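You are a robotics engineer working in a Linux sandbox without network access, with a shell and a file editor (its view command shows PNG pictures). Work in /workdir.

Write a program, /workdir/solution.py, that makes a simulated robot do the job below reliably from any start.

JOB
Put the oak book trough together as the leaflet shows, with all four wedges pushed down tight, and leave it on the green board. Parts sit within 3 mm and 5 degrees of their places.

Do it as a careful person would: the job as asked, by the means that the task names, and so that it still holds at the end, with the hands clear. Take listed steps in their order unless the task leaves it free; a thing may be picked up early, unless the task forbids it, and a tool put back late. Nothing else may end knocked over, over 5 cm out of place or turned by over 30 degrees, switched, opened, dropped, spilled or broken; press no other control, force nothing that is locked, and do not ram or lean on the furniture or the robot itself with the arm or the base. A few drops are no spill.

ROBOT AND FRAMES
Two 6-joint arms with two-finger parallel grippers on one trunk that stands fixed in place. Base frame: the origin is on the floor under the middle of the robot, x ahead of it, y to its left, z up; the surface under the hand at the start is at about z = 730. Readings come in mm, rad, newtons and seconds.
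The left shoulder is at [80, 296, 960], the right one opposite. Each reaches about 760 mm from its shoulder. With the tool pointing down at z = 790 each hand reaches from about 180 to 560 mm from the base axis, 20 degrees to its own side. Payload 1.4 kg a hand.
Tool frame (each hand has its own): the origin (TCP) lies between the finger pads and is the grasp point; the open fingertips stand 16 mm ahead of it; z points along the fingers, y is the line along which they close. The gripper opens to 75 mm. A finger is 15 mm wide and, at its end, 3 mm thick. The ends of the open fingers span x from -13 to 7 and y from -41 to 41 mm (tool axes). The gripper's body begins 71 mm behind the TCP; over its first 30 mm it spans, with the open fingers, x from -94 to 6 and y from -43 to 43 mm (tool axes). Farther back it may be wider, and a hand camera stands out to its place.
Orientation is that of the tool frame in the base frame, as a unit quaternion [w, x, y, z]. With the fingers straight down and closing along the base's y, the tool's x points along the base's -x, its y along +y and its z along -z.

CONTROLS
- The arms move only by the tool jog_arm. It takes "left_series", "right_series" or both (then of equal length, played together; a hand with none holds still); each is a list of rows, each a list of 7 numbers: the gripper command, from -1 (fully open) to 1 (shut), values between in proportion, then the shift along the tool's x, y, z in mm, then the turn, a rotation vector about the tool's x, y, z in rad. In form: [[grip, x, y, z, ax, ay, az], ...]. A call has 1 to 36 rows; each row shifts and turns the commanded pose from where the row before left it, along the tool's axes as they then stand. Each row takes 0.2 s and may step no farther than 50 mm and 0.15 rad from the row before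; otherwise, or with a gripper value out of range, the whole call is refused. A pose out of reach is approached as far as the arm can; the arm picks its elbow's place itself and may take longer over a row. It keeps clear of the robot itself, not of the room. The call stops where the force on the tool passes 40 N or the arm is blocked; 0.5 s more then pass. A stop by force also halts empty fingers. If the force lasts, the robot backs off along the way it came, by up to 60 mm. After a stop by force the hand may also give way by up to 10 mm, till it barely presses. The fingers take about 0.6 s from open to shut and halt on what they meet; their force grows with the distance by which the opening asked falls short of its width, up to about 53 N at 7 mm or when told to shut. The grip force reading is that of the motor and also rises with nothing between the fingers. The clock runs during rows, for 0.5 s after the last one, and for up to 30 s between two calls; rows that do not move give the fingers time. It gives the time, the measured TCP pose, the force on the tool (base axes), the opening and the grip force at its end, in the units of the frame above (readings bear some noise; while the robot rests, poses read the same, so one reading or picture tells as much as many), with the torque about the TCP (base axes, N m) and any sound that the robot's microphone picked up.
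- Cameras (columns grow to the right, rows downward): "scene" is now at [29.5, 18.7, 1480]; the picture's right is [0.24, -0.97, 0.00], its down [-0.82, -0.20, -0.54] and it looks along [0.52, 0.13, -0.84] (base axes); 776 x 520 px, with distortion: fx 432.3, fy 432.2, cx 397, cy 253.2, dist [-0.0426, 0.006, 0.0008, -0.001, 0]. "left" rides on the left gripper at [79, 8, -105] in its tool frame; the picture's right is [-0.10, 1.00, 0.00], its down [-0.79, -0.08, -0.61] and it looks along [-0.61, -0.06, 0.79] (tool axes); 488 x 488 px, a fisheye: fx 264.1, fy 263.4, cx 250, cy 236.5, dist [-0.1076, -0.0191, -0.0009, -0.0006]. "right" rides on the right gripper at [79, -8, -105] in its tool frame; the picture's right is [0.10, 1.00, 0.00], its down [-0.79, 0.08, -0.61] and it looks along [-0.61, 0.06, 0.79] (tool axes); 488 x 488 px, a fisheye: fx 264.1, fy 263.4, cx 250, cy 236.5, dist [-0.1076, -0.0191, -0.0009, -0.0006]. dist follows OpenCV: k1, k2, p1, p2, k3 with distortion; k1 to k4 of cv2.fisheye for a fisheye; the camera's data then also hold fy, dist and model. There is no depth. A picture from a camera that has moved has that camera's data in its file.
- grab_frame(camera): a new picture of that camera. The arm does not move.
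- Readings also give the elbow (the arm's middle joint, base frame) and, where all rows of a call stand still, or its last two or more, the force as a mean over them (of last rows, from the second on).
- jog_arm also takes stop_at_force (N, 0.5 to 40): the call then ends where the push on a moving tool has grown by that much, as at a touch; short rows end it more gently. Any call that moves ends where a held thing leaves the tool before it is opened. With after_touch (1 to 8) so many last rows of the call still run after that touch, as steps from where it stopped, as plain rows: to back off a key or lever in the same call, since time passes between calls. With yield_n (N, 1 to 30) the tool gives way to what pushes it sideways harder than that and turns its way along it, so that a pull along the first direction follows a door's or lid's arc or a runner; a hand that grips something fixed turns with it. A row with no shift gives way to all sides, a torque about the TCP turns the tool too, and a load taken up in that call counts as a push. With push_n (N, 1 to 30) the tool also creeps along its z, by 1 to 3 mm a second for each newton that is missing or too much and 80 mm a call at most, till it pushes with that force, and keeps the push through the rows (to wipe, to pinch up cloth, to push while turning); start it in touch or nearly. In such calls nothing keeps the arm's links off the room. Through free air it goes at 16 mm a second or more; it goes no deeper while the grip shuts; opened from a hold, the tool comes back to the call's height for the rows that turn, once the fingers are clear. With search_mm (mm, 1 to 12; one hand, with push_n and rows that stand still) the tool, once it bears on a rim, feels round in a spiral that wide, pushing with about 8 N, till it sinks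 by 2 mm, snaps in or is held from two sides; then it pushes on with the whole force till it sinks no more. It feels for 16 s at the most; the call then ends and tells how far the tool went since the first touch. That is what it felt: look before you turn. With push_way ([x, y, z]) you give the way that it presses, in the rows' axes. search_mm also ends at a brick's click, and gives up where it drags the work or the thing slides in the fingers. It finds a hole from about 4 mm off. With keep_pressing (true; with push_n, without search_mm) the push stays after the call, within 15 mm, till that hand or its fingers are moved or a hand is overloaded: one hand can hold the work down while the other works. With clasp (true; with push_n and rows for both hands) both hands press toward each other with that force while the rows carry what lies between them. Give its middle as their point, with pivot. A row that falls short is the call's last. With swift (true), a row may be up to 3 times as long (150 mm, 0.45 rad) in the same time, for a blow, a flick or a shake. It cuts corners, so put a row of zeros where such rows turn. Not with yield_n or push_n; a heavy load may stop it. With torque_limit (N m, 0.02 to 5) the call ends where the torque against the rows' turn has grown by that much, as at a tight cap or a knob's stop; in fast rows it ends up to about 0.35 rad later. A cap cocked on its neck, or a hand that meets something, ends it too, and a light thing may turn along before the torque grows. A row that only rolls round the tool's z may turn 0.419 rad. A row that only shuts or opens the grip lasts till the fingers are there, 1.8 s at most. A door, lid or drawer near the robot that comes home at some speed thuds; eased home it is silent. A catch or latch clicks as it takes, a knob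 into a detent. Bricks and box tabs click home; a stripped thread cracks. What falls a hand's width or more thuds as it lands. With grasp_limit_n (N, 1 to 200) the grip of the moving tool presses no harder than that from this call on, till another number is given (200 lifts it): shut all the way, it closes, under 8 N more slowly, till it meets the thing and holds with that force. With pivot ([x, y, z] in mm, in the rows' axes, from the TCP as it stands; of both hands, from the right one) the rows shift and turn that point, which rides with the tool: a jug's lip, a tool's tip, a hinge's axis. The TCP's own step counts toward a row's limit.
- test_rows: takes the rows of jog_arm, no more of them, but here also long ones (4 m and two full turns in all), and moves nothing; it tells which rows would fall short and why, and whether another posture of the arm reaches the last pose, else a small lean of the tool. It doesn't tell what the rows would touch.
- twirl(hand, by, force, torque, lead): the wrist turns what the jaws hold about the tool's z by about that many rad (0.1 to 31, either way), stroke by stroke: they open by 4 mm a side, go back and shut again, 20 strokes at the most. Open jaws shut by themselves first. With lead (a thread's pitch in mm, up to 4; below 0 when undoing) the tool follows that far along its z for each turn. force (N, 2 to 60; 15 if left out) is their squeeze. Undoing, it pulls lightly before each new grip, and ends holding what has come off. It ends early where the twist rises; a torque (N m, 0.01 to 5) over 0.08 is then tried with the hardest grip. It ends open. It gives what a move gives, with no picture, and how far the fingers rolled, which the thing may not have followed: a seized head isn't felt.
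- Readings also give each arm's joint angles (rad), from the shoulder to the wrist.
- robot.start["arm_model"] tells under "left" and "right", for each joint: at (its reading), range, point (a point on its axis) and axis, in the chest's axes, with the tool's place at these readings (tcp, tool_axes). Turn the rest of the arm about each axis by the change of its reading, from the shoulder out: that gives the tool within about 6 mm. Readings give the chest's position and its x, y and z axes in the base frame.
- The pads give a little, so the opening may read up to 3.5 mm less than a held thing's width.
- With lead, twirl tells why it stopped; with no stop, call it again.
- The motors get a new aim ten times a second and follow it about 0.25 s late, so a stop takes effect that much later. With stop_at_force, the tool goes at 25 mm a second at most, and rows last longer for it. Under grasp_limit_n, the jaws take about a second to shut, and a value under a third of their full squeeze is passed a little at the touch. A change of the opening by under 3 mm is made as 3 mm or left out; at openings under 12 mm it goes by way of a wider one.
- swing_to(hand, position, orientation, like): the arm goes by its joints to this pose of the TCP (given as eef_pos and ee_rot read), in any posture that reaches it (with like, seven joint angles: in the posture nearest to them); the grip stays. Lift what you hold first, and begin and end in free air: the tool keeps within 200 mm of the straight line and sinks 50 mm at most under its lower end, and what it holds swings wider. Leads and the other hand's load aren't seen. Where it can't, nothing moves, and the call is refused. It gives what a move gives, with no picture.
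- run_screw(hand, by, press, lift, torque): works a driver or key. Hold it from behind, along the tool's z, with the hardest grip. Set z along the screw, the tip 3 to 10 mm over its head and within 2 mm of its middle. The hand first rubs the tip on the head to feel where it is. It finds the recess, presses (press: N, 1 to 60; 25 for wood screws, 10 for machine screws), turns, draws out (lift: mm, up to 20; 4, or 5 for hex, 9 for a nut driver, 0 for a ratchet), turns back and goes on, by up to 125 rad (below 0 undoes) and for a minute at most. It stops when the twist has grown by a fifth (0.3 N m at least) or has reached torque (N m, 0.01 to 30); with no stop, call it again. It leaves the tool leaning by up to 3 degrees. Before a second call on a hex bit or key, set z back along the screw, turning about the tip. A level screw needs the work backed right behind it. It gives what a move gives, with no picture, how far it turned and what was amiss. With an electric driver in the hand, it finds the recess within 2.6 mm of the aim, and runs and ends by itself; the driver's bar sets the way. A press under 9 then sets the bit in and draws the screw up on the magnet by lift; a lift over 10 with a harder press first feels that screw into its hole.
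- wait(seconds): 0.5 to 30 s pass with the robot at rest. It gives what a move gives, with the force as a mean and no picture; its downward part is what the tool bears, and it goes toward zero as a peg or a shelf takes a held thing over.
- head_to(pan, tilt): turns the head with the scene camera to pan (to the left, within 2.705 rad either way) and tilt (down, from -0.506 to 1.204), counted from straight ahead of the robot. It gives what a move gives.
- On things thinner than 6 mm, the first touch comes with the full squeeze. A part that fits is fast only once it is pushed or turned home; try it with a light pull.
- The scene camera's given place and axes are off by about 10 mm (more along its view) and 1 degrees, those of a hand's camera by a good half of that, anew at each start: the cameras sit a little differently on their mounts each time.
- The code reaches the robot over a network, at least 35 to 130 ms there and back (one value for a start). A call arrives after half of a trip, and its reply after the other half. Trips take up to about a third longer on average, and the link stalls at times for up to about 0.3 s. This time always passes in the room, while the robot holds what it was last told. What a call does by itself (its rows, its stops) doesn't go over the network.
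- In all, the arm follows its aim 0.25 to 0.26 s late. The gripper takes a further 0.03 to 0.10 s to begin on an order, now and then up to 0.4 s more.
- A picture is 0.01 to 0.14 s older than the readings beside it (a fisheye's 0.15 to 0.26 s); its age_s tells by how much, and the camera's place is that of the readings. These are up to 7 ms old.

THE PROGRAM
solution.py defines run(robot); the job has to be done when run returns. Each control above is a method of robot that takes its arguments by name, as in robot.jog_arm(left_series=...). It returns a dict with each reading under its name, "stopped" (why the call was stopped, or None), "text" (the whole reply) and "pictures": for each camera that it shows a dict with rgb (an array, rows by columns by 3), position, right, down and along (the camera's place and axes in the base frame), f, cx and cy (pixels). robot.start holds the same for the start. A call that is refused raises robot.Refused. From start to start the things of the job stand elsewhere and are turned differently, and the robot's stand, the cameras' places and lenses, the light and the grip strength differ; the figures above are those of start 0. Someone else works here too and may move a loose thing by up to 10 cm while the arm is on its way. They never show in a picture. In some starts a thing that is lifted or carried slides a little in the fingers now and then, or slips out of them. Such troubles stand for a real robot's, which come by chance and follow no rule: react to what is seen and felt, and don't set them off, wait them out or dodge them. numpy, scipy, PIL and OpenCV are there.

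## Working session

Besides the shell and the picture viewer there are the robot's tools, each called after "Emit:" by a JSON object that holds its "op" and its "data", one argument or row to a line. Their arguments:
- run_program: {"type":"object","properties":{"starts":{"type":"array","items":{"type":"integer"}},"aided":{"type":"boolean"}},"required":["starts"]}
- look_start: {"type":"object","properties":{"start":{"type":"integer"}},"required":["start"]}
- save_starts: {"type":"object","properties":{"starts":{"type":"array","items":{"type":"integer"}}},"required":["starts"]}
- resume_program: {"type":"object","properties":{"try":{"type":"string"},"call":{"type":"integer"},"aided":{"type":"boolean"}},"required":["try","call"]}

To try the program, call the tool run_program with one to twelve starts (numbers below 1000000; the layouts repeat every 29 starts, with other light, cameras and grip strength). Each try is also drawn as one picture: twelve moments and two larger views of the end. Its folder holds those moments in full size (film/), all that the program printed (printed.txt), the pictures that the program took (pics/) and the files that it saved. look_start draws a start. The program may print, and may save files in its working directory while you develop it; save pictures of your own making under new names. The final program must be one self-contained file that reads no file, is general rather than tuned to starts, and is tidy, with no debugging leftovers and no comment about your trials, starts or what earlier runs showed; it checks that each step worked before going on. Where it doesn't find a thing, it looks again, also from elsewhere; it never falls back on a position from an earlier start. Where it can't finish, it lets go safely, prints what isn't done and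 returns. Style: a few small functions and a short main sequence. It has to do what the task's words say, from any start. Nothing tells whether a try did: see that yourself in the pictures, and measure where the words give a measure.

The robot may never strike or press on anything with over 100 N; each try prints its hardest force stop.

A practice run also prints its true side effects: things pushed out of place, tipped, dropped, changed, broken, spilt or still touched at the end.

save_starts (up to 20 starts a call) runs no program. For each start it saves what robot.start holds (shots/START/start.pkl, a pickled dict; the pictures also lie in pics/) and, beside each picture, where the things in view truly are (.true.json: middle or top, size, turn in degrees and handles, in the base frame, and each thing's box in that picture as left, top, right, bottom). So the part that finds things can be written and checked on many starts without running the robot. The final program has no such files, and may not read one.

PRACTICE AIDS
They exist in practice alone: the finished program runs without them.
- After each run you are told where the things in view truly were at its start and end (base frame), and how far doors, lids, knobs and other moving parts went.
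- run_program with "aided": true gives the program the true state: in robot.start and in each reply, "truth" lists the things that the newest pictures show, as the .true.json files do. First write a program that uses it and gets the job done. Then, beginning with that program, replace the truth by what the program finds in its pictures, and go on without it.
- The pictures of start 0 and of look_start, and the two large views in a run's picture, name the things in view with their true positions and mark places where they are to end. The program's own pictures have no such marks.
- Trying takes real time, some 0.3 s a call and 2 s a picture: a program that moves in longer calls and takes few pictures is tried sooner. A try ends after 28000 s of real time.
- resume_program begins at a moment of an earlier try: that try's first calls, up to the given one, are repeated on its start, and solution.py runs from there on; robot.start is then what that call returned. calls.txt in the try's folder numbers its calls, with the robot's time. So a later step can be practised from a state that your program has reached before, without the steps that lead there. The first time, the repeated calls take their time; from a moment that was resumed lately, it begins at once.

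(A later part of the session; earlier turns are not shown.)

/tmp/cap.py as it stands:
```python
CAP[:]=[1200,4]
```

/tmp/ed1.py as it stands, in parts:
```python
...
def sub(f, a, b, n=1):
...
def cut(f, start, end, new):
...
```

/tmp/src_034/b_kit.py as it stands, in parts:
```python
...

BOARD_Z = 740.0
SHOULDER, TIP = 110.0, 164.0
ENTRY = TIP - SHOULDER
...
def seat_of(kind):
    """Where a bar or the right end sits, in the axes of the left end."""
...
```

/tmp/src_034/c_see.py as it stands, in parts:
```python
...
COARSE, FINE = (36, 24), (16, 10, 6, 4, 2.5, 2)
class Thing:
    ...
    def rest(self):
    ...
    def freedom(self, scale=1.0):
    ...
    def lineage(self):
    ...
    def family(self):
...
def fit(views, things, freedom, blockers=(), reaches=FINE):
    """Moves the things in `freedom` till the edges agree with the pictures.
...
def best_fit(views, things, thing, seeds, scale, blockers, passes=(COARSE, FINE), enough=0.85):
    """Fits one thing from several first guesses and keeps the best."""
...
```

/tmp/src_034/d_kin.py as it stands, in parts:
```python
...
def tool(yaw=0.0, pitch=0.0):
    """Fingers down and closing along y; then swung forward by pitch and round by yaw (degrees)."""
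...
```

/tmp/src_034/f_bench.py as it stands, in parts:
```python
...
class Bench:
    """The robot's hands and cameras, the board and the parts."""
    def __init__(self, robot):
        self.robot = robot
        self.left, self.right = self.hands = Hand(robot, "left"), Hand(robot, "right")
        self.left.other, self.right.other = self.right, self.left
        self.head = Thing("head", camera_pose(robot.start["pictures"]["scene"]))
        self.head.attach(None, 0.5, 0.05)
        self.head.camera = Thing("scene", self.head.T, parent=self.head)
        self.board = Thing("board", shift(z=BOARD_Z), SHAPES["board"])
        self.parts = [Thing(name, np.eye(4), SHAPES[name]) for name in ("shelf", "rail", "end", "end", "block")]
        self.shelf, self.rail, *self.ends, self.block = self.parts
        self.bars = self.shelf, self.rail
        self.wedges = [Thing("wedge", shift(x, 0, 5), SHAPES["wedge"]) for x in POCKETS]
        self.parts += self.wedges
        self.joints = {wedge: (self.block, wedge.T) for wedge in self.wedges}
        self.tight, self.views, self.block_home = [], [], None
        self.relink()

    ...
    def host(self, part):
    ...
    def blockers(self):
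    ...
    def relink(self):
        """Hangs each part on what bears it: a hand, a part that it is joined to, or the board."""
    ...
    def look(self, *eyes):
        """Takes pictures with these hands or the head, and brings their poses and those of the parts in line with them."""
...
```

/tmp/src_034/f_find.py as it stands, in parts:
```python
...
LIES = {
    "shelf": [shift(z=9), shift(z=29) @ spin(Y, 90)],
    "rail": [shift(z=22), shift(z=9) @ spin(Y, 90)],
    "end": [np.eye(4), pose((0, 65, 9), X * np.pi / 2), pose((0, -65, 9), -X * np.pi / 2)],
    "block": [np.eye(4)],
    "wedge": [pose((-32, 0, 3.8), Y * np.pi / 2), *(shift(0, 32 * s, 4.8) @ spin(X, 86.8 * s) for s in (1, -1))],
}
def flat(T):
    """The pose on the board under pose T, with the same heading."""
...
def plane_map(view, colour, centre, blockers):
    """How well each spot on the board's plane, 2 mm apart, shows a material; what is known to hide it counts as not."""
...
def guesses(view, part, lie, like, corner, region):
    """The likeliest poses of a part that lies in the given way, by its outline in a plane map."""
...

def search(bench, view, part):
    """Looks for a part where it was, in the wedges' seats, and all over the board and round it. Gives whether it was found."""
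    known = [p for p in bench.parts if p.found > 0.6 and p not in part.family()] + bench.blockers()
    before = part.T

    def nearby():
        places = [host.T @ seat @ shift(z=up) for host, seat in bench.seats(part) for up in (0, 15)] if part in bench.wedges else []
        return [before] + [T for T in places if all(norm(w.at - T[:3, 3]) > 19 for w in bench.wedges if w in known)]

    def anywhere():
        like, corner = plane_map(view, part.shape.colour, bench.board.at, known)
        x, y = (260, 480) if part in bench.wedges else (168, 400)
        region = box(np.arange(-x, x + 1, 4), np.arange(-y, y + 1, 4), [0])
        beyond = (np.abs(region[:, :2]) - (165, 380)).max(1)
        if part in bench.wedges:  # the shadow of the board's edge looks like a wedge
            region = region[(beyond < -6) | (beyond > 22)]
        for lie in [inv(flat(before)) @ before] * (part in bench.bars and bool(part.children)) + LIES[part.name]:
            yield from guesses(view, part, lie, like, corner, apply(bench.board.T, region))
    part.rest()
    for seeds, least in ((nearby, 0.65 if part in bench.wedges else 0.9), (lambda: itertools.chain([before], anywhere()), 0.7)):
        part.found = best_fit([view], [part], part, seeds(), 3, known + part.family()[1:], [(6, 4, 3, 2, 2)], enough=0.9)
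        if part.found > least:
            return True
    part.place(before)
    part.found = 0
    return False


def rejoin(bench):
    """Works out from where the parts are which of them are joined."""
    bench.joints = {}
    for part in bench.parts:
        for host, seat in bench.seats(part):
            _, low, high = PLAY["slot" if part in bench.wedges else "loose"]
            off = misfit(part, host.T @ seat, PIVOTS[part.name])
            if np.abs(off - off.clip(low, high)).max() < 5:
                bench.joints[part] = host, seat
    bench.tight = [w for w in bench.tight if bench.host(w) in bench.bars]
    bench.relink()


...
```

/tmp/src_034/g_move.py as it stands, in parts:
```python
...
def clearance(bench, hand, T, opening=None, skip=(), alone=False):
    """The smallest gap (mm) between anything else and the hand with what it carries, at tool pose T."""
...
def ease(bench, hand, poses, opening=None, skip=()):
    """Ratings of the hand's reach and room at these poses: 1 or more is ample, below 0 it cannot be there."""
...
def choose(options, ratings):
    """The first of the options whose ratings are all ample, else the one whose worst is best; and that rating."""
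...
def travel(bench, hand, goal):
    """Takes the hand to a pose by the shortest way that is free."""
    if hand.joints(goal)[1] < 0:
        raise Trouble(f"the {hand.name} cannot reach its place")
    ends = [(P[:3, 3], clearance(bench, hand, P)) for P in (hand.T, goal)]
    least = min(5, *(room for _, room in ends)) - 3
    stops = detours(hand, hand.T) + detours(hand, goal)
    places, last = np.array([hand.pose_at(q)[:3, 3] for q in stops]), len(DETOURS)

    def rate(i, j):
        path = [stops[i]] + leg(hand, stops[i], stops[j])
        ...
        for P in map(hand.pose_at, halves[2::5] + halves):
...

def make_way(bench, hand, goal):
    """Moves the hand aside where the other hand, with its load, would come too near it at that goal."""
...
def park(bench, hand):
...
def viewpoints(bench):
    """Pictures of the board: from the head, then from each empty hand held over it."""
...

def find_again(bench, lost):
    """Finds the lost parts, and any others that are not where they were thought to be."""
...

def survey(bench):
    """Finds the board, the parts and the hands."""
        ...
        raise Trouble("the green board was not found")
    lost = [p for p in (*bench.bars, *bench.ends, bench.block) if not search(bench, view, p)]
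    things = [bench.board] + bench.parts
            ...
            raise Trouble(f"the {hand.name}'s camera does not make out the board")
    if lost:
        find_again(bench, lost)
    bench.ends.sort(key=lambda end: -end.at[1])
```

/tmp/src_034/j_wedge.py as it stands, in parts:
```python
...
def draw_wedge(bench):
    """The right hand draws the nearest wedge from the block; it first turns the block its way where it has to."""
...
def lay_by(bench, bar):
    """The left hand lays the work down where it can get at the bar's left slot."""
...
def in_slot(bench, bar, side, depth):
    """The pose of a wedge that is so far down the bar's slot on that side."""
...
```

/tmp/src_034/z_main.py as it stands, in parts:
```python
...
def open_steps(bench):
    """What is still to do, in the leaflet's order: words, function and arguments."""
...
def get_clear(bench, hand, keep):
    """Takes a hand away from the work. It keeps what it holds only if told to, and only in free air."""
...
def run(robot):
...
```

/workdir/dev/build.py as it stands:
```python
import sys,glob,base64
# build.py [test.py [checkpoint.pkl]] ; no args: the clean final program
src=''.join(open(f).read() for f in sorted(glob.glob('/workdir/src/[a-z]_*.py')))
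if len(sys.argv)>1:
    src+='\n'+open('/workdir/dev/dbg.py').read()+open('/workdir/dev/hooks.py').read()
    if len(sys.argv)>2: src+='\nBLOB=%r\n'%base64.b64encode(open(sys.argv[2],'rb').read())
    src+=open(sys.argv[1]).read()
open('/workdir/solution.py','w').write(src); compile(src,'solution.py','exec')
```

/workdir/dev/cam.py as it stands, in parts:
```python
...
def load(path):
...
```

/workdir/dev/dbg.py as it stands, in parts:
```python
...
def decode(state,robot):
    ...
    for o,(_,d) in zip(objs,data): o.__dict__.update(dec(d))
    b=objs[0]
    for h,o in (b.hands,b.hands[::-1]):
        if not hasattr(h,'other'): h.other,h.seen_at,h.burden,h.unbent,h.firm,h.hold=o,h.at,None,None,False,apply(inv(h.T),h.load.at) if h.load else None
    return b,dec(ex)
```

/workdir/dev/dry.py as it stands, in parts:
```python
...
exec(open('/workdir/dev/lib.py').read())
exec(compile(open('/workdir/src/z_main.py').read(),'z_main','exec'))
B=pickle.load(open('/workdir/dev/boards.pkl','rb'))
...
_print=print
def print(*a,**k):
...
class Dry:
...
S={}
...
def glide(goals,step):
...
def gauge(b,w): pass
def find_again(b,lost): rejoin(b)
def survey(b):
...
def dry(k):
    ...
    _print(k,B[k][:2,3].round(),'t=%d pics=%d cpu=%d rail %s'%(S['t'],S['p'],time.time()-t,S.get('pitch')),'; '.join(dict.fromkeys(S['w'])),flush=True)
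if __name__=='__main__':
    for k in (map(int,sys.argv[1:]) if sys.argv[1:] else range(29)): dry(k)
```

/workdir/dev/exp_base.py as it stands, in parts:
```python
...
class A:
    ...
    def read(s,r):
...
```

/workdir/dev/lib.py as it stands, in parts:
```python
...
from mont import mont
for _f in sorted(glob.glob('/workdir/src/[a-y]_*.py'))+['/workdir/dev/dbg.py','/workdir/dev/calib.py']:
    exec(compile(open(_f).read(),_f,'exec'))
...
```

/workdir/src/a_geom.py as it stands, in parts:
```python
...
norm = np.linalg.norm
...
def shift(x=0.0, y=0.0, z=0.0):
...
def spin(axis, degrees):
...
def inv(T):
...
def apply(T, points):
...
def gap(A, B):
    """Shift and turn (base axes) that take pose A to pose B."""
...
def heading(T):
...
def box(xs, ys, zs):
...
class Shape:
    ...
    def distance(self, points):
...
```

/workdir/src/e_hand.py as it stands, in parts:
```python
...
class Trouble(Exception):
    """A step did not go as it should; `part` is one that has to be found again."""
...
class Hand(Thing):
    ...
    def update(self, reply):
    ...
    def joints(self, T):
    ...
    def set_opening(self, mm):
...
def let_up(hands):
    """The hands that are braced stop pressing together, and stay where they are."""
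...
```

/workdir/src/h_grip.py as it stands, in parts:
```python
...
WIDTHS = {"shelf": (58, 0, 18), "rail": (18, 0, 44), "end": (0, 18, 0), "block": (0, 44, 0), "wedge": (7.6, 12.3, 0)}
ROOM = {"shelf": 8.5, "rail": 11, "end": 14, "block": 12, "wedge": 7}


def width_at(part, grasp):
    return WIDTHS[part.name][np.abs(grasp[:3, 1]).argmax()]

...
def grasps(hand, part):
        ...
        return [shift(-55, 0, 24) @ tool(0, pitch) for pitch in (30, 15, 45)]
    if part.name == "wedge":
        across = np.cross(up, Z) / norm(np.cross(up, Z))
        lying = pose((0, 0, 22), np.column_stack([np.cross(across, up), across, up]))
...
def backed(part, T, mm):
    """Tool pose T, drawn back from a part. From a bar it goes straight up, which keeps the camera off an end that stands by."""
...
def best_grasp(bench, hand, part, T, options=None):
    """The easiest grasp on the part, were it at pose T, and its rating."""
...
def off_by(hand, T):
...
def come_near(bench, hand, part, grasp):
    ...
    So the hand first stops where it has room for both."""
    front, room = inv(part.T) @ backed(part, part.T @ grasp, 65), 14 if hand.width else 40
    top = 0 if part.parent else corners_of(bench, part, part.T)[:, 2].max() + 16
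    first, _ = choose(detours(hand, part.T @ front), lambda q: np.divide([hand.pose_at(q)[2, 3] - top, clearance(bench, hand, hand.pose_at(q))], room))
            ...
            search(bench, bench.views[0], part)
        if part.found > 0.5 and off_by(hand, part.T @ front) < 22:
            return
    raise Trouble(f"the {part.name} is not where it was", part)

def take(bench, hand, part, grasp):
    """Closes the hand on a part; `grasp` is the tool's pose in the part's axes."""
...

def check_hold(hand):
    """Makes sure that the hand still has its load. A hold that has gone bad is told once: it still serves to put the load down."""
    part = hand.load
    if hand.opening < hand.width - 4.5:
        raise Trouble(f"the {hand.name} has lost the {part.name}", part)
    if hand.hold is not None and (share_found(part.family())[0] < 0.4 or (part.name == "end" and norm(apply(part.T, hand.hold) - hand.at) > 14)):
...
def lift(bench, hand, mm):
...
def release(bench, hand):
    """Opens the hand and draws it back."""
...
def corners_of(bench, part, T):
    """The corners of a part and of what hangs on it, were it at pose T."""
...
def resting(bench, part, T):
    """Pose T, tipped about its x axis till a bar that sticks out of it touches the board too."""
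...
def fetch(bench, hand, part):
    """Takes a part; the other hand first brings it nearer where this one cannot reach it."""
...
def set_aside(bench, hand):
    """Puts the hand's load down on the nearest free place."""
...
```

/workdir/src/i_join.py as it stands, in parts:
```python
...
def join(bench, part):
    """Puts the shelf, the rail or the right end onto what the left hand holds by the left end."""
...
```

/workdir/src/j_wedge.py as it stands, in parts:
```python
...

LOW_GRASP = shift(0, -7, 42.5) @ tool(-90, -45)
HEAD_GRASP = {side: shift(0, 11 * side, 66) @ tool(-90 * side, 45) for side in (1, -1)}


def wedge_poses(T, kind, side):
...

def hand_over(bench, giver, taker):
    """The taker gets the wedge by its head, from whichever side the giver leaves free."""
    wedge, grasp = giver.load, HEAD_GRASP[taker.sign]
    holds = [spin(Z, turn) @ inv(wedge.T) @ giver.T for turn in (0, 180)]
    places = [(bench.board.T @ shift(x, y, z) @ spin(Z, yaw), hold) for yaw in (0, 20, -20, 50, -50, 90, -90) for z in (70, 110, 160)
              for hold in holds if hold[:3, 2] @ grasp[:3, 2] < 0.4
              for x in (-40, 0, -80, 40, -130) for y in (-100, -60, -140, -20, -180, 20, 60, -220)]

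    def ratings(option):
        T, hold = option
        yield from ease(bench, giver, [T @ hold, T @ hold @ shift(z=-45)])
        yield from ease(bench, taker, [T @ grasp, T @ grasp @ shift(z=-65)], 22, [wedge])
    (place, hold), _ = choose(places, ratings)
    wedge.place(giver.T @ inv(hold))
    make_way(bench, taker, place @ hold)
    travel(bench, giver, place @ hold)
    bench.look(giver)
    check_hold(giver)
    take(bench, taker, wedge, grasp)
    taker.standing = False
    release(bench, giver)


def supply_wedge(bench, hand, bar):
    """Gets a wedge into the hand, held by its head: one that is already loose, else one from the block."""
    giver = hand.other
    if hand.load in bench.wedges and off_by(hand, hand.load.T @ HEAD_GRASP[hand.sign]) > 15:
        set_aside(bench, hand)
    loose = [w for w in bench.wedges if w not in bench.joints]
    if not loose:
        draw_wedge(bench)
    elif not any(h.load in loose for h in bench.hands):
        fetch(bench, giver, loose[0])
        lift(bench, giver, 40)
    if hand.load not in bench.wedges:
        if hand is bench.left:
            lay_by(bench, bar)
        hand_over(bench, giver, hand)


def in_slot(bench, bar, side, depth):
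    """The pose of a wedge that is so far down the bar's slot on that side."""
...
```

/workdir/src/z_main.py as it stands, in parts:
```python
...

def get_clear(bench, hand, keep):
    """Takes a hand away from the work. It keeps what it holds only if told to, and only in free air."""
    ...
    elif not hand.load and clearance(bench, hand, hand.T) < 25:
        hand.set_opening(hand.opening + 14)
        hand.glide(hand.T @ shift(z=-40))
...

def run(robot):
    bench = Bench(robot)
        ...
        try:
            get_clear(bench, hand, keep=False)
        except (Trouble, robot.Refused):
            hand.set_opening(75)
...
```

```bash
cd /workdir; cat > /tmp/e3.py <<'EOF'
exec(open('/tmp/ed1.py').read())
sub('b_kit.py','BOARD_Z = 740.0\n','TABLE_Z, BOARD_Z = 730.0, 740.0\n')
sub('f_find.py','''spin(X, 86.8 * s) for s in (1, -1))],''','''spin(X, 86.8 * s) for s in (1, -1)), np.eye(4)],''')
cut('f_find.py','def search(','def rejoin(','''def search(bench, view, part):
    """Looks for a part where it was, in the wedges' seats close by, and all over the board and round it. Gives whether it was found."""
    known = [p for p in bench.parts if p.found > 0.6 and p not in part.family()] + bench.blockers()
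    before, small = part.T, part in bench.wedges

    def nearby():
        seats = [host.T @ seat for host, seat in bench.seats(part) if small and norm((host.T @ seat - before)[:2, 3]) < 45]
        free = [T for T in seats if T[2, 3] > BOARD_Z and all(norm(w.at - T[:3, 3]) > 19 for w in bench.wedges if w in known)]
        return [before] + [T @ shift(z=up) for T in free for up in (0, 15)]

    def anywhere():
        like, corner = plane_map(view, part.shape.colour, bench.board.at, known)
        x, y = (260, 480) if small else (168, 400)
        region = box(np.arange(-x, x + 1, 4), np.arange(-y, y + 1, 4), [0])
        if small:
            beyond = (np.abs(region[:, :2]) - (165, 380)).max(1)
            region[beyond > 0, 2] = TABLE_Z - BOARD_Z
            region = region[(beyond < -6) | (beyond > 22)]  # the shadow of the board's edge looks like a wedge
        for lie in [inv(flat(before)) @ before] * (part in bench.bars and bool(part.children)) + LIES[part.name]:
            yield from guesses(view, part, lie, like, corner, apply(bench.board.T, region))
    part.rest()
    for seeds, least in ((nearby, 0.65 if small and part in bench.joints else 0.88), (lambda: itertools.chain(nearby(), anywhere()), 0.7)):
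        part.found = best_fit([view], [part], part, seeds(), 3, known + part.family()[1:], [(6, 4, 3, 2, 2)], enough=0.9)
        if part.found > least:
            part.place(part.T @ spin(Z, 180 * (small and abs(heading(inv(before) @ part.T)) > 90)))
            return True
    part.place(before)
    part.found = 0
    return False


''')
sub('g_move.py','''    if hand.joints(goal)[1] < 0:
        raise Trouble(f"the {hand.name} cannot reach its place")
    ends = [(P[:3, 3], clearance(bench, hand, P)) for P in (hand.T, goal)]
''','''    ends = [(P[:3, 3], clearance(bench, hand, P)) for P in (hand.T, goal)]
    if hand.joints(goal)[1] < 0 or ends[1][1] < -12:
        raise Trouble(f"the {hand.name} cannot reach its place")
''')
cut('g_move.py','def find_again(','def survey(','''def find_again(bench):
    """Finds the lost parts, and any others that are not where they were thought to be."""
    for view in viewpoints(bench):
        bench.relink()
        loose = sorted((p for p in bench.parts if p.lineage()[-1] in bench.parts), key=lambda p: len(p.lineage()))
        fit([view], loose, {p: p.freedom(2) for p in loose}, bench.blockers() + [p for p in bench.parts if p not in loose], FINE[2:])
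        doubted = [p for p in loose if p in bench.lost or (p.found < 0.75 and p.in_view > 25 and not view.fisheye)]
        for part in doubted:
            part.found = 0
        bench.lost = [p for p in doubted if not search(bench, view, p)]
        if not bench.lost:
            return rejoin(bench)
    raise Trouble(f"the {bench.lost[0].name} was not found")


''')
sub('g_move.py','    lost = [p for p in (*bench.bars','    bench.lost = [p for p in (*bench.bars')
sub('g_move.py','''    if lost:
        find_again(bench, lost)
''','''    if bench.lost:
        find_again(bench)
''')
sub('f_bench.py','self.tight, self.views, self.block_home = [], [], None','self.tight, self.lost, self.views, self.block_home = [], [], [], None')
sub('h_grip.py','''    if part.name == "wedge":
        across''','''    if part.name == "wedge" and up[2] > 0.7:
        return [spin(Z, turn) @ LOW_GRASP for turn in (0, 180)]
    if part.name == "wedge":
        across''')
sub('h_grip.py','''ROOM = {"shelf": 8.5, "rail": 11, "end": 14, "block": 12, "wedge": 7}
''','''ROOM = {"shelf": 8.5, "rail": 11, "end": 14, "block": 12, "wedge": 7}
# An upright wedge is held low down to hand it over, and by its head to drive it on the left (1) or right (-1).
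LOW_GRASP = shift(0, -7, 42.5) @ tool(-90, -45)
HEAD_GRASP = {side: shift(0, 11 * side, 66) @ tool(-90 * side, 45) for side in (1, -1)}
''')
sub('j_wedge.py','''LOW_GRASP = shift(0, -7, 42.5) @ tool(-90, -45)
HEAD_GRASP = {side: shift(0, 11 * side, 66) @ tool(-90 * side, 45) for side in (1, -1)}

''','')
sub('h_grip.py','''    front, room = inv(part.T) @ backed(part, part.T @ grasp, 65), 14 if hand.width else 40
''','''    before, front, room = part.T, inv(part.T) @ backed(part, part.T @ grasp, 65), 14 if hand.width else 40
''')
sub('h_grip.py','''        if part.found > 0.5 and off_by(hand, part.T @ front) < 22:
            return
''','''        if norm(gap(before, part.T)[3:]) > 0.6:
            break
        if part.found > 0.5 and off_by(hand, part.T @ front) < 22:
            return
''')
sub('h_grip.py','''def check_hold(hand):''','''def has_dropped(hand):
    return hand.load and hand.opening < hand.width - 4.5


def check_hold(hand):''')
sub('h_grip.py','''    if hand.opening < hand.width - 4.5:
        raise Trouble(f"the {hand.name} has lost''','''    if has_dropped(hand):
        raise Trouble(f"the {hand.name} has lost''')
cut('j_wedge.py','def hand_over(','def in_slot(','''def hand_over(bench, giver, taker):
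    """The taker gets the wedge by its head, from whichever side the giver leaves free."""
    wedge, grasp = giver.load, HEAD_GRASP[taker.sign]
    holds = [spin(Z, turn) @ inv(wedge.T) @ giver.T for turn in (0, 180)]
    turns = [spin(Z, yaw) @ spin(axis, lean) for lean in (0, 35, -35, 70, -70) for axis in (X, Y)[not lean:] for yaw in (0, 20, -20, 50, -50, 90, -90)]
    places = [(bench.board.T @ shift(x, y, z) @ turn, hold) for turn in turns for z in (70, 110, 160)
              for hold in holds if hold[:3, 2] @ grasp[:3, 2] < 0.4
              for x in (-40, 0, -80, 40, -130) for y in (-100, -60, -140, -20, -180, 20, 60, -220)]

    def ratings(option):
        T, hold = option
        yield from ease(bench, giver, [T @ hold, T @ hold @ shift(z=-45)])
        yield from ease(bench, taker, [T @ grasp, T @ grasp @ shift(z=-65)], 22, [wedge])
    best, rating = choose(places, ratings)
    if rating < 0:
        raise Trouble("the wedge cannot be handed over as it is held", wedge)
    place, hold = best
    wedge.place(giver.T @ inv(hold))
    make_way(bench, taker, place @ hold)
    travel(bench, giver, place @ hold)
    bench.look(giver)
    check_hold(giver)
    take(bench, taker, wedge, grasp)
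    taker.standing = False
    release(bench, giver)


def pick_up(bench, hand, wedge):
    """The hand takes a loose wedge by its head if that stands on its tip within reach; else the other hand fetches it."""
    head = HEAD_GRASP[hand.sign]
    grasp, rating = best_grasp(bench, hand, wedge, wedge.T, [head, spin(Z, 180) @ head])
    if wedge.T[2, 2] > 0.7 and rating > 0.2:
        wedge.place(wedge.T @ grasp @ inv(head))
        take(bench, hand, wedge, head)
    else:
        hand = hand.other
        fetch(bench, hand, wedge)
    lift(bench, hand, 40)


def supply_wedge(bench, hand, bar):
    """Gets a wedge into the hand, held by its head: one that is already loose, else one from the block."""
    if hand.load in bench.wedges and off_by(hand, hand.load.T @ HEAD_GRASP[hand.sign]) > 15:
        set_aside(bench, hand)
    loose = [w for w in bench.wedges if w not in bench.joints]
    if not loose:
        draw_wedge(bench)
    if hand is bench.left and hand.load not in bench.wedges:
        lay_by(bench, bar)
    if not any(h.load in bench.wedges for h in bench.hands):
        pick_up(bench, hand, loose[0])
    if hand.load not in bench.wedges:
        hand_over(bench, hand.other, hand)


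''')
cut('z_main.py','def get_clear(','def run(','''def get_clear(bench, hand, keep=False):
    """Takes a hand away from the work. It keeps what it holds only if told to, and only in free air."""
    part = hand.load
    let_up(bench.hands)
    if has_dropped(hand):
        hand.load = None
        bench.lost.append(part)
        if part not in bench.joints:
            part.place(shift(z=BOARD_Z - corners_of(bench, part, part.T)[:, 2].min()) @ part.T)
        bench.relink()
    if hand.load in bench.joints:
        release(bench, hand)
    elif hand.load and (hand.standing or not keep):
        set_aside(bench, hand)
    elif not hand.load and clearance(bench, hand, hand.T) < 25:
        hand.set_opening(min(hand.opening + 14, 75) if hand.opening > 4 else 0)
        hand.glide(hand.T @ shift(z=-40))
    park(bench, hand)


def recover(bench, afresh):
    """Clears the view and finds again what is not where it was thought to be."""
    for hand in sorted(bench.hands, key=lambda h: bool(h.load) and not has_dropped(h)):
        get_clear(bench, hand, keep=not afresh and hand.load in bench.wedges and hand.load not in bench.lost)
    find_again(bench)


def assemble(bench):
    """Does the open steps one after the other, and takes stock after any trouble."""
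    tries, troubled = collections.Counter(), False
    while steps := list(open_steps(bench)):
        words, step, *arguments = steps[0]
        tries[words] += 1
        if tries[words] > 6:
            raise Trouble(f"{words} fails again and again")
        try:
            if troubled:
                recover(bench, tries[words] > 3)
                troubled = False
                tries[words] -= 1
            else:
                step(bench, *arguments)
        except Trouble as trouble:
            print(f"While {words}: {trouble}")
            bench.lost += [trouble.part] * bool(trouble.part)
            troubled = True


''')
sub('z_main.py','get_clear(bench, hand, keep=False)\n        except','get_clear(bench, hand)\n        except')
sub('z_main.py','hand.set_opening(min(hand.opening + 14, 75) if hand.opening > 4 else 0)','hand.set_opening(hand.opening + 14)')
s=open('/workdir/dev/dry.py').read().replace('def find_again(b,lost): rejoin(b)','def find_again(b): b.lost=[]; rejoin(b)'); open('/workdir/dev/dry.py','w').write(s)
s=open('/workdir/dev/dbg.py').read().replace("    b=objs[0]\n","    b=objs[0]\n    if not hasattr(b,'lost'): b.lost=[]\n"); open('/workdir/dev/dbg.py','w').write(s)
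EOF
python3 /tmp/e3.py; cat > /tmp/g2.py <<'EOF'
# dry: loose wedge in random poses
import sys; seed=int(sys.argv[1]); sys.argv=['x','1','2']
exec(open('/workdir/dev/dry.py').read().split("if __name__")[0])
rng=np.random.default_rng(seed)
class Done(Exception): pass
_ho=hand_over
def hand_over(b,g,t): S['w'].append('[ho]'); _ho(b,g,t)
_pd=put_down
def put_down(b,h,T):
    if h.load.name=='wedge': S['w'].append('[helper]')
    _pd(b,h,T)
def trial(k,side,lie):
    S.update(k=k,t=0,p=0,w=[]); t=time.time()
    b=Bench(Dry(k)); survey(b)
    e=b.ends[0]; b.shelf.place(e.T@seat_of('shelf')); b.joints[b.shelf]=b.seats(b.shelf)[0]
    if side<0:
        b.rail.place(e.T@seat_of('rail')); b.joints[b.rail]=b.seats(b.rail)[0]; b.ends[1].place(e.T@seat_of('end')); b.joints[b.ends[1]]=b.seats(b.ends[1])[0]
    b.relink()
    if side>0: e.lineage()[-1].place(resting(b,e,e.T)@inv(e.T)@e.lineage()[-1].T)
    w=b.wedges[0]; del b.joints[w]; b.relink()
    while 1:
        x,y=rng.uniform(-130,80),rng.uniform(-330,300 if side>0 else 0)
        w.place(b.board.T@shift(x,y)@spin(Z,rng.uniform(-180,180) if lie<3 else rng.uniform(-25,25))@LIES['wedge'][lie])
        if min(p.shape.distance(apply(inv(p.T)@w.T,w.shape.points)).min() for p in b.parts if p is not w)>8: break
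    w.handled=True; yaw=heading(inv(b.board.T)@w.T@inv(LIES['wedge'][lie]))
    h=b.left if side>0 else b.right
    try: supply_wedge(b,h,b.shelf); r='ok'
    except Trouble as e: r='FAIL '+str(e)
    _print(k,side,'lie',lie,'%.0f %.0f yaw %.0f'%(x,y,yaw),r,'cpu %.0f'%(time.time()-t),'; '.join(dict.fromkeys(S['w']))[:200],flush=True)
for i in range(24): trial(int(rng.integers(29)),(1,-1)[i%2],(0,1,3)[i//2%3])
EOF
python3 /tmp/g2.py 1 > /tmp/d1.txt 2>&1 & python3 /tmp/g2.py 2 > /tmp/d2.txt 2>&1; wait; cat /tmp/d1.txt /tmp/d2.txt | sed 's/trial\///g'
```

```text
13 1 lie 0 -65 -63 yaw 118 ok cpu 3 [ho]
14 -1 lie 0 -44 -149 yaw -170 ok cpu 2 [ho]
25 1 lie 1 -17 -122 yaw 104 ok cpu 1 [ho]
21 -1 lie 1 -66 -180 yaw -132 ok cpu 2 [helper]; [ho]
11 1 lie 3 -71 -24 yaw 24 ok cpu 1 
11 -1 lie 3 72 -91 yaw 2 FAIL the left hand cannot get at the wedge cpu 0 
26 1 lie 0 -96 281 yaw 6 ok cpu 10 [helper]; [ho]
8 -1 lie 0 -106 -124 yaw 100 ok cpu 3 [ho]
10 1 lie 1 49 44 yaw -86 ok cpu 6 [helper]; [ho]
17 -1 lie 1 46 -162 yaw 4 FAIL the left hand cannot get at the wedge cpu 0 
28 1 lie 3 -99 186 yaw 9 ok cpu 1 
21 -1 lie 3 35 -267 yaw 15 ok cpu 0 
10 1 lie 0 -113 209 yaw 130 ok cpu 8 [helper]; [ho]
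5 -1 lie 0 54 -174 yaw -81 ok cpu 6 [helper]; [ho]
26 1 lie 1 6 124 yaw 121 FAIL the right hand cannot get at the wedge cpu 1 
0 -1 lie 1 -71 -259 yaw 50 ok cpu 1 [ho]
24 1 lie 3 58 -64 yaw 4 ok cpu 1 
23 -1 lie 3 -125 -108 yaw 21 ok cpu 0 
27 1 lie 0 56 86 yaw -92 FAIL the right hand cannot get at the wedge cpu 1 
23 -1 lie 0 31 -260 yaw 119 FAIL the left hand cannot get at the wedge cpu 0 
9 1 lie 1 -50 127 yaw 55 ok cpu 4 [helper]; [ho]
1 -1 lie 1 -39 -44 yaw 48 ok cpu 3 [helper]; [ho]
2 1 lie 3 -58 13 yaw -15 FAIL the right hand cannot get at the wedge cpu 0 
23 -1 lie 3 79 -250 yaw -12 ok cpu 0 
24 1 lie 0 -4 129 yaw -112 FAIL the right hand cannot get at the wedge cpu 1 
7 -1 lie 0 -118 -239 yaw 57 ok cpu 8 [helper]; [ho]
8 1 lie 1 -41 69 yaw 168 ok cpu 5 [helper]; [ho]
16 -1 lie 1 13 -201 yaw -113 ok cpu 5 [helper]; [ho]
9 1 lie 3 -63 252 yaw -1 ok cpu 1 
10 -1 lie 3 16 -295 yaw -20 ok cpu 0 
27 1 lie 0 56 98 yaw 126 FAIL the right hand cannot get at the wedge cpu 1 
5 -1 lie 0 5 -196 yaw 6 ok cpu 5 [helper]; [ho]
22 1 lie 1 51 -54 yaw 141 ok cpu 2 [ho]
17 -1 lie 1 -1 -56 yaw -1 FAIL the left hand cannot get at the wedge cpu 0 
2 1 lie 3 -59 -1 yaw -14 FAIL the right hand cannot get at the wedge cpu 0 
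20 -1 lie 3 -109 -317 yaw 10 ok cpu 7 choose fetch 0.19; [helper]; pick_up/fetch/put_down/put_down/stand/travel r reach 0.05; pick_up/fetch/put_down/put_down/stand r reach 0.05; pick_up/fetch/put_down/put_down/release r 
16 1 lie 0 59 196 yaw -41 FAIL the right hand cannot get at the wedge cpu 0 
13 -1 lie 0 74 -135 yaw 96 ok cpu 5 [helper]; [ho]
22 1 lie 1 -89 -222 yaw -115 ok cpu 1 pick_up/lift r gap 1.9; [ho]
11 -1 lie 1 -27 -125 yaw 1 ok cpu 2 [helper]; [ho]
12 1 lie 3 -24 278 yaw -14 FAIL the right hand cannot get at the wedge cpu 0 
27 -1 lie 3 15 -147 yaw -23 ok cpu 0 
22 1 lie 0 65 164 yaw -175 FAIL the left hand has no free way cpu 5 [helper]; choose travel -0.40
8 -1 lie 0 -36 -225 yaw -162 ok cpu 4 [helper]; [ho]
21 1 lie 1 -53 -0 yaw -178 ok cpu 2 [ho]
11 -1 lie 1 -99 -261 yaw -21 ok cpu 3 [helper]; [ho]
22 1 lie 3 -1 -150 yaw 20 ok cpu 0 
8 -1 lie 3 -12 -76 yaw -22 ok cpu 0 
```

```bash
cd /workdir; python3 dev/dry.py 1 8 20 > /tmp/d1.txt & python3 dev/dry.py 23 6 0 > /tmp/d2.txt; wait; cat /tmp/d1.txt /tmp/d2.txt; echo 'CAP[:]=[1500,5]' > /tmp/cap.py; python3 dev/build.py /tmp/cap.py; cat /tmp/t9.py | head -30; cd /tmp/w && timeout 500 python3 /tmp/t9.py | tail -5; python3 -m pyflakes /workdir/solution.py 2>&1 | head
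```

```text
1 [445. -56.] t=806 pics=189 cpu=17 rail 28 
8 [532.  78.] t=857 pics=204 cpu=19 rail 28 
20 [393.   1.] t=773 pics=181 cpu=21 rail 28 choose draw_wedge 0.39
23 [526. 162.] t=828 pics=197 cpu=23 rail 40 choose bring_together 0.49; choose bring_together 0.42
6 [397. 122.] t=794 pics=181 cpu=21 rail 28 
0 [432. 170.] t=792 pics=189 cpu=23 rail 28 push l reach 0.40 trunk -7
import pickle,glob,time,runpy,cv2,numpy as np
src=open('/workdir/solution.py').read()+'''
def run(robot):
    b=Bench(robot); b.board.place(shift(440,-30,740))
    for p,P in zip(b.parts,(shift(35,0,9),shift(-105,0,22),shift(30,245),shift(30,-245),shift(0,-335))): p.place(b.board.T@P)
    b.look(b.left); b.look(b.left,b.right,b.head); b.view(b.head.camera); checkpoint(b,'x')
    b.joints[b.shelf]=b.seats(b.shelf)[0]; b.joints[b.wedges[0]]=b.shelf,slot_of('shelf',1); b.relink()
    def press_home():
        b.look(b.left)
    press_home(); gauge(b,b.wedges[0]); search(b,b.views[0],b.rail)
    b.joints[b.ends[1]]=b.seats(b.ends[1])[0]; b.joints[b.rail]=b.seats(b.rail)[0]; press_home()
    try: find_again(b,[b.rail])
    except Trouble as e: print('While',e)
'''
open('/tmp/w/s2.py','w').write(src)
G=runpy.run_path('/tmp/w/s2.py'); globals().update({k:v for k,v in G.items() if k!='print'})
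exec(open('/tmp/t8.py').read().split('\n',2)[2].split('r=Fake(4)')[0])
r=Fake(4); t=time.time(); runpy.run_path('/tmp/w/s2.py')['run'](r); print(time.time()-t)
python3.13: No module named pyflakes
Traceback (most recent call last):
  File "/tmp/t9.py", line 18, in <module>
    r=Fake(4); t=time.time(); runpy.run_path('/tmp/w/s2.py')['run'](r); print(time.time()-t)
                              ~~~~~~~~~~~~~~~~~~~~~~~~~~~~~~~~~~~~~^^^
  File "/tmp/w/s2.py", line 1968, in run
    try: find_again(b,[b.rail])
         ~~~~~~~~~~^^^^^^^^^^^^
  File "/tmp/w/s2.py", line 1889, in g
    log(name,*[x.name if isinstance(x,Thing) else x for x in a if isinstance(x,(Thing,int,float,str))]); return f(*a,**k)
                                                                                                                ~^^^^^^^^
TypeError: find_again() takes 1 positional argument but 2 were given
```

```bash
cd /tmp/w && sed -i 's/try: find_again(b,\[b.rail\])/b.lost=[b.rail]\n    try: find_again(b)/' /tmp/t9.py && timeout 500 python3 /tmp/t9.py | tail -5
```

```text
8.39681077003479
```

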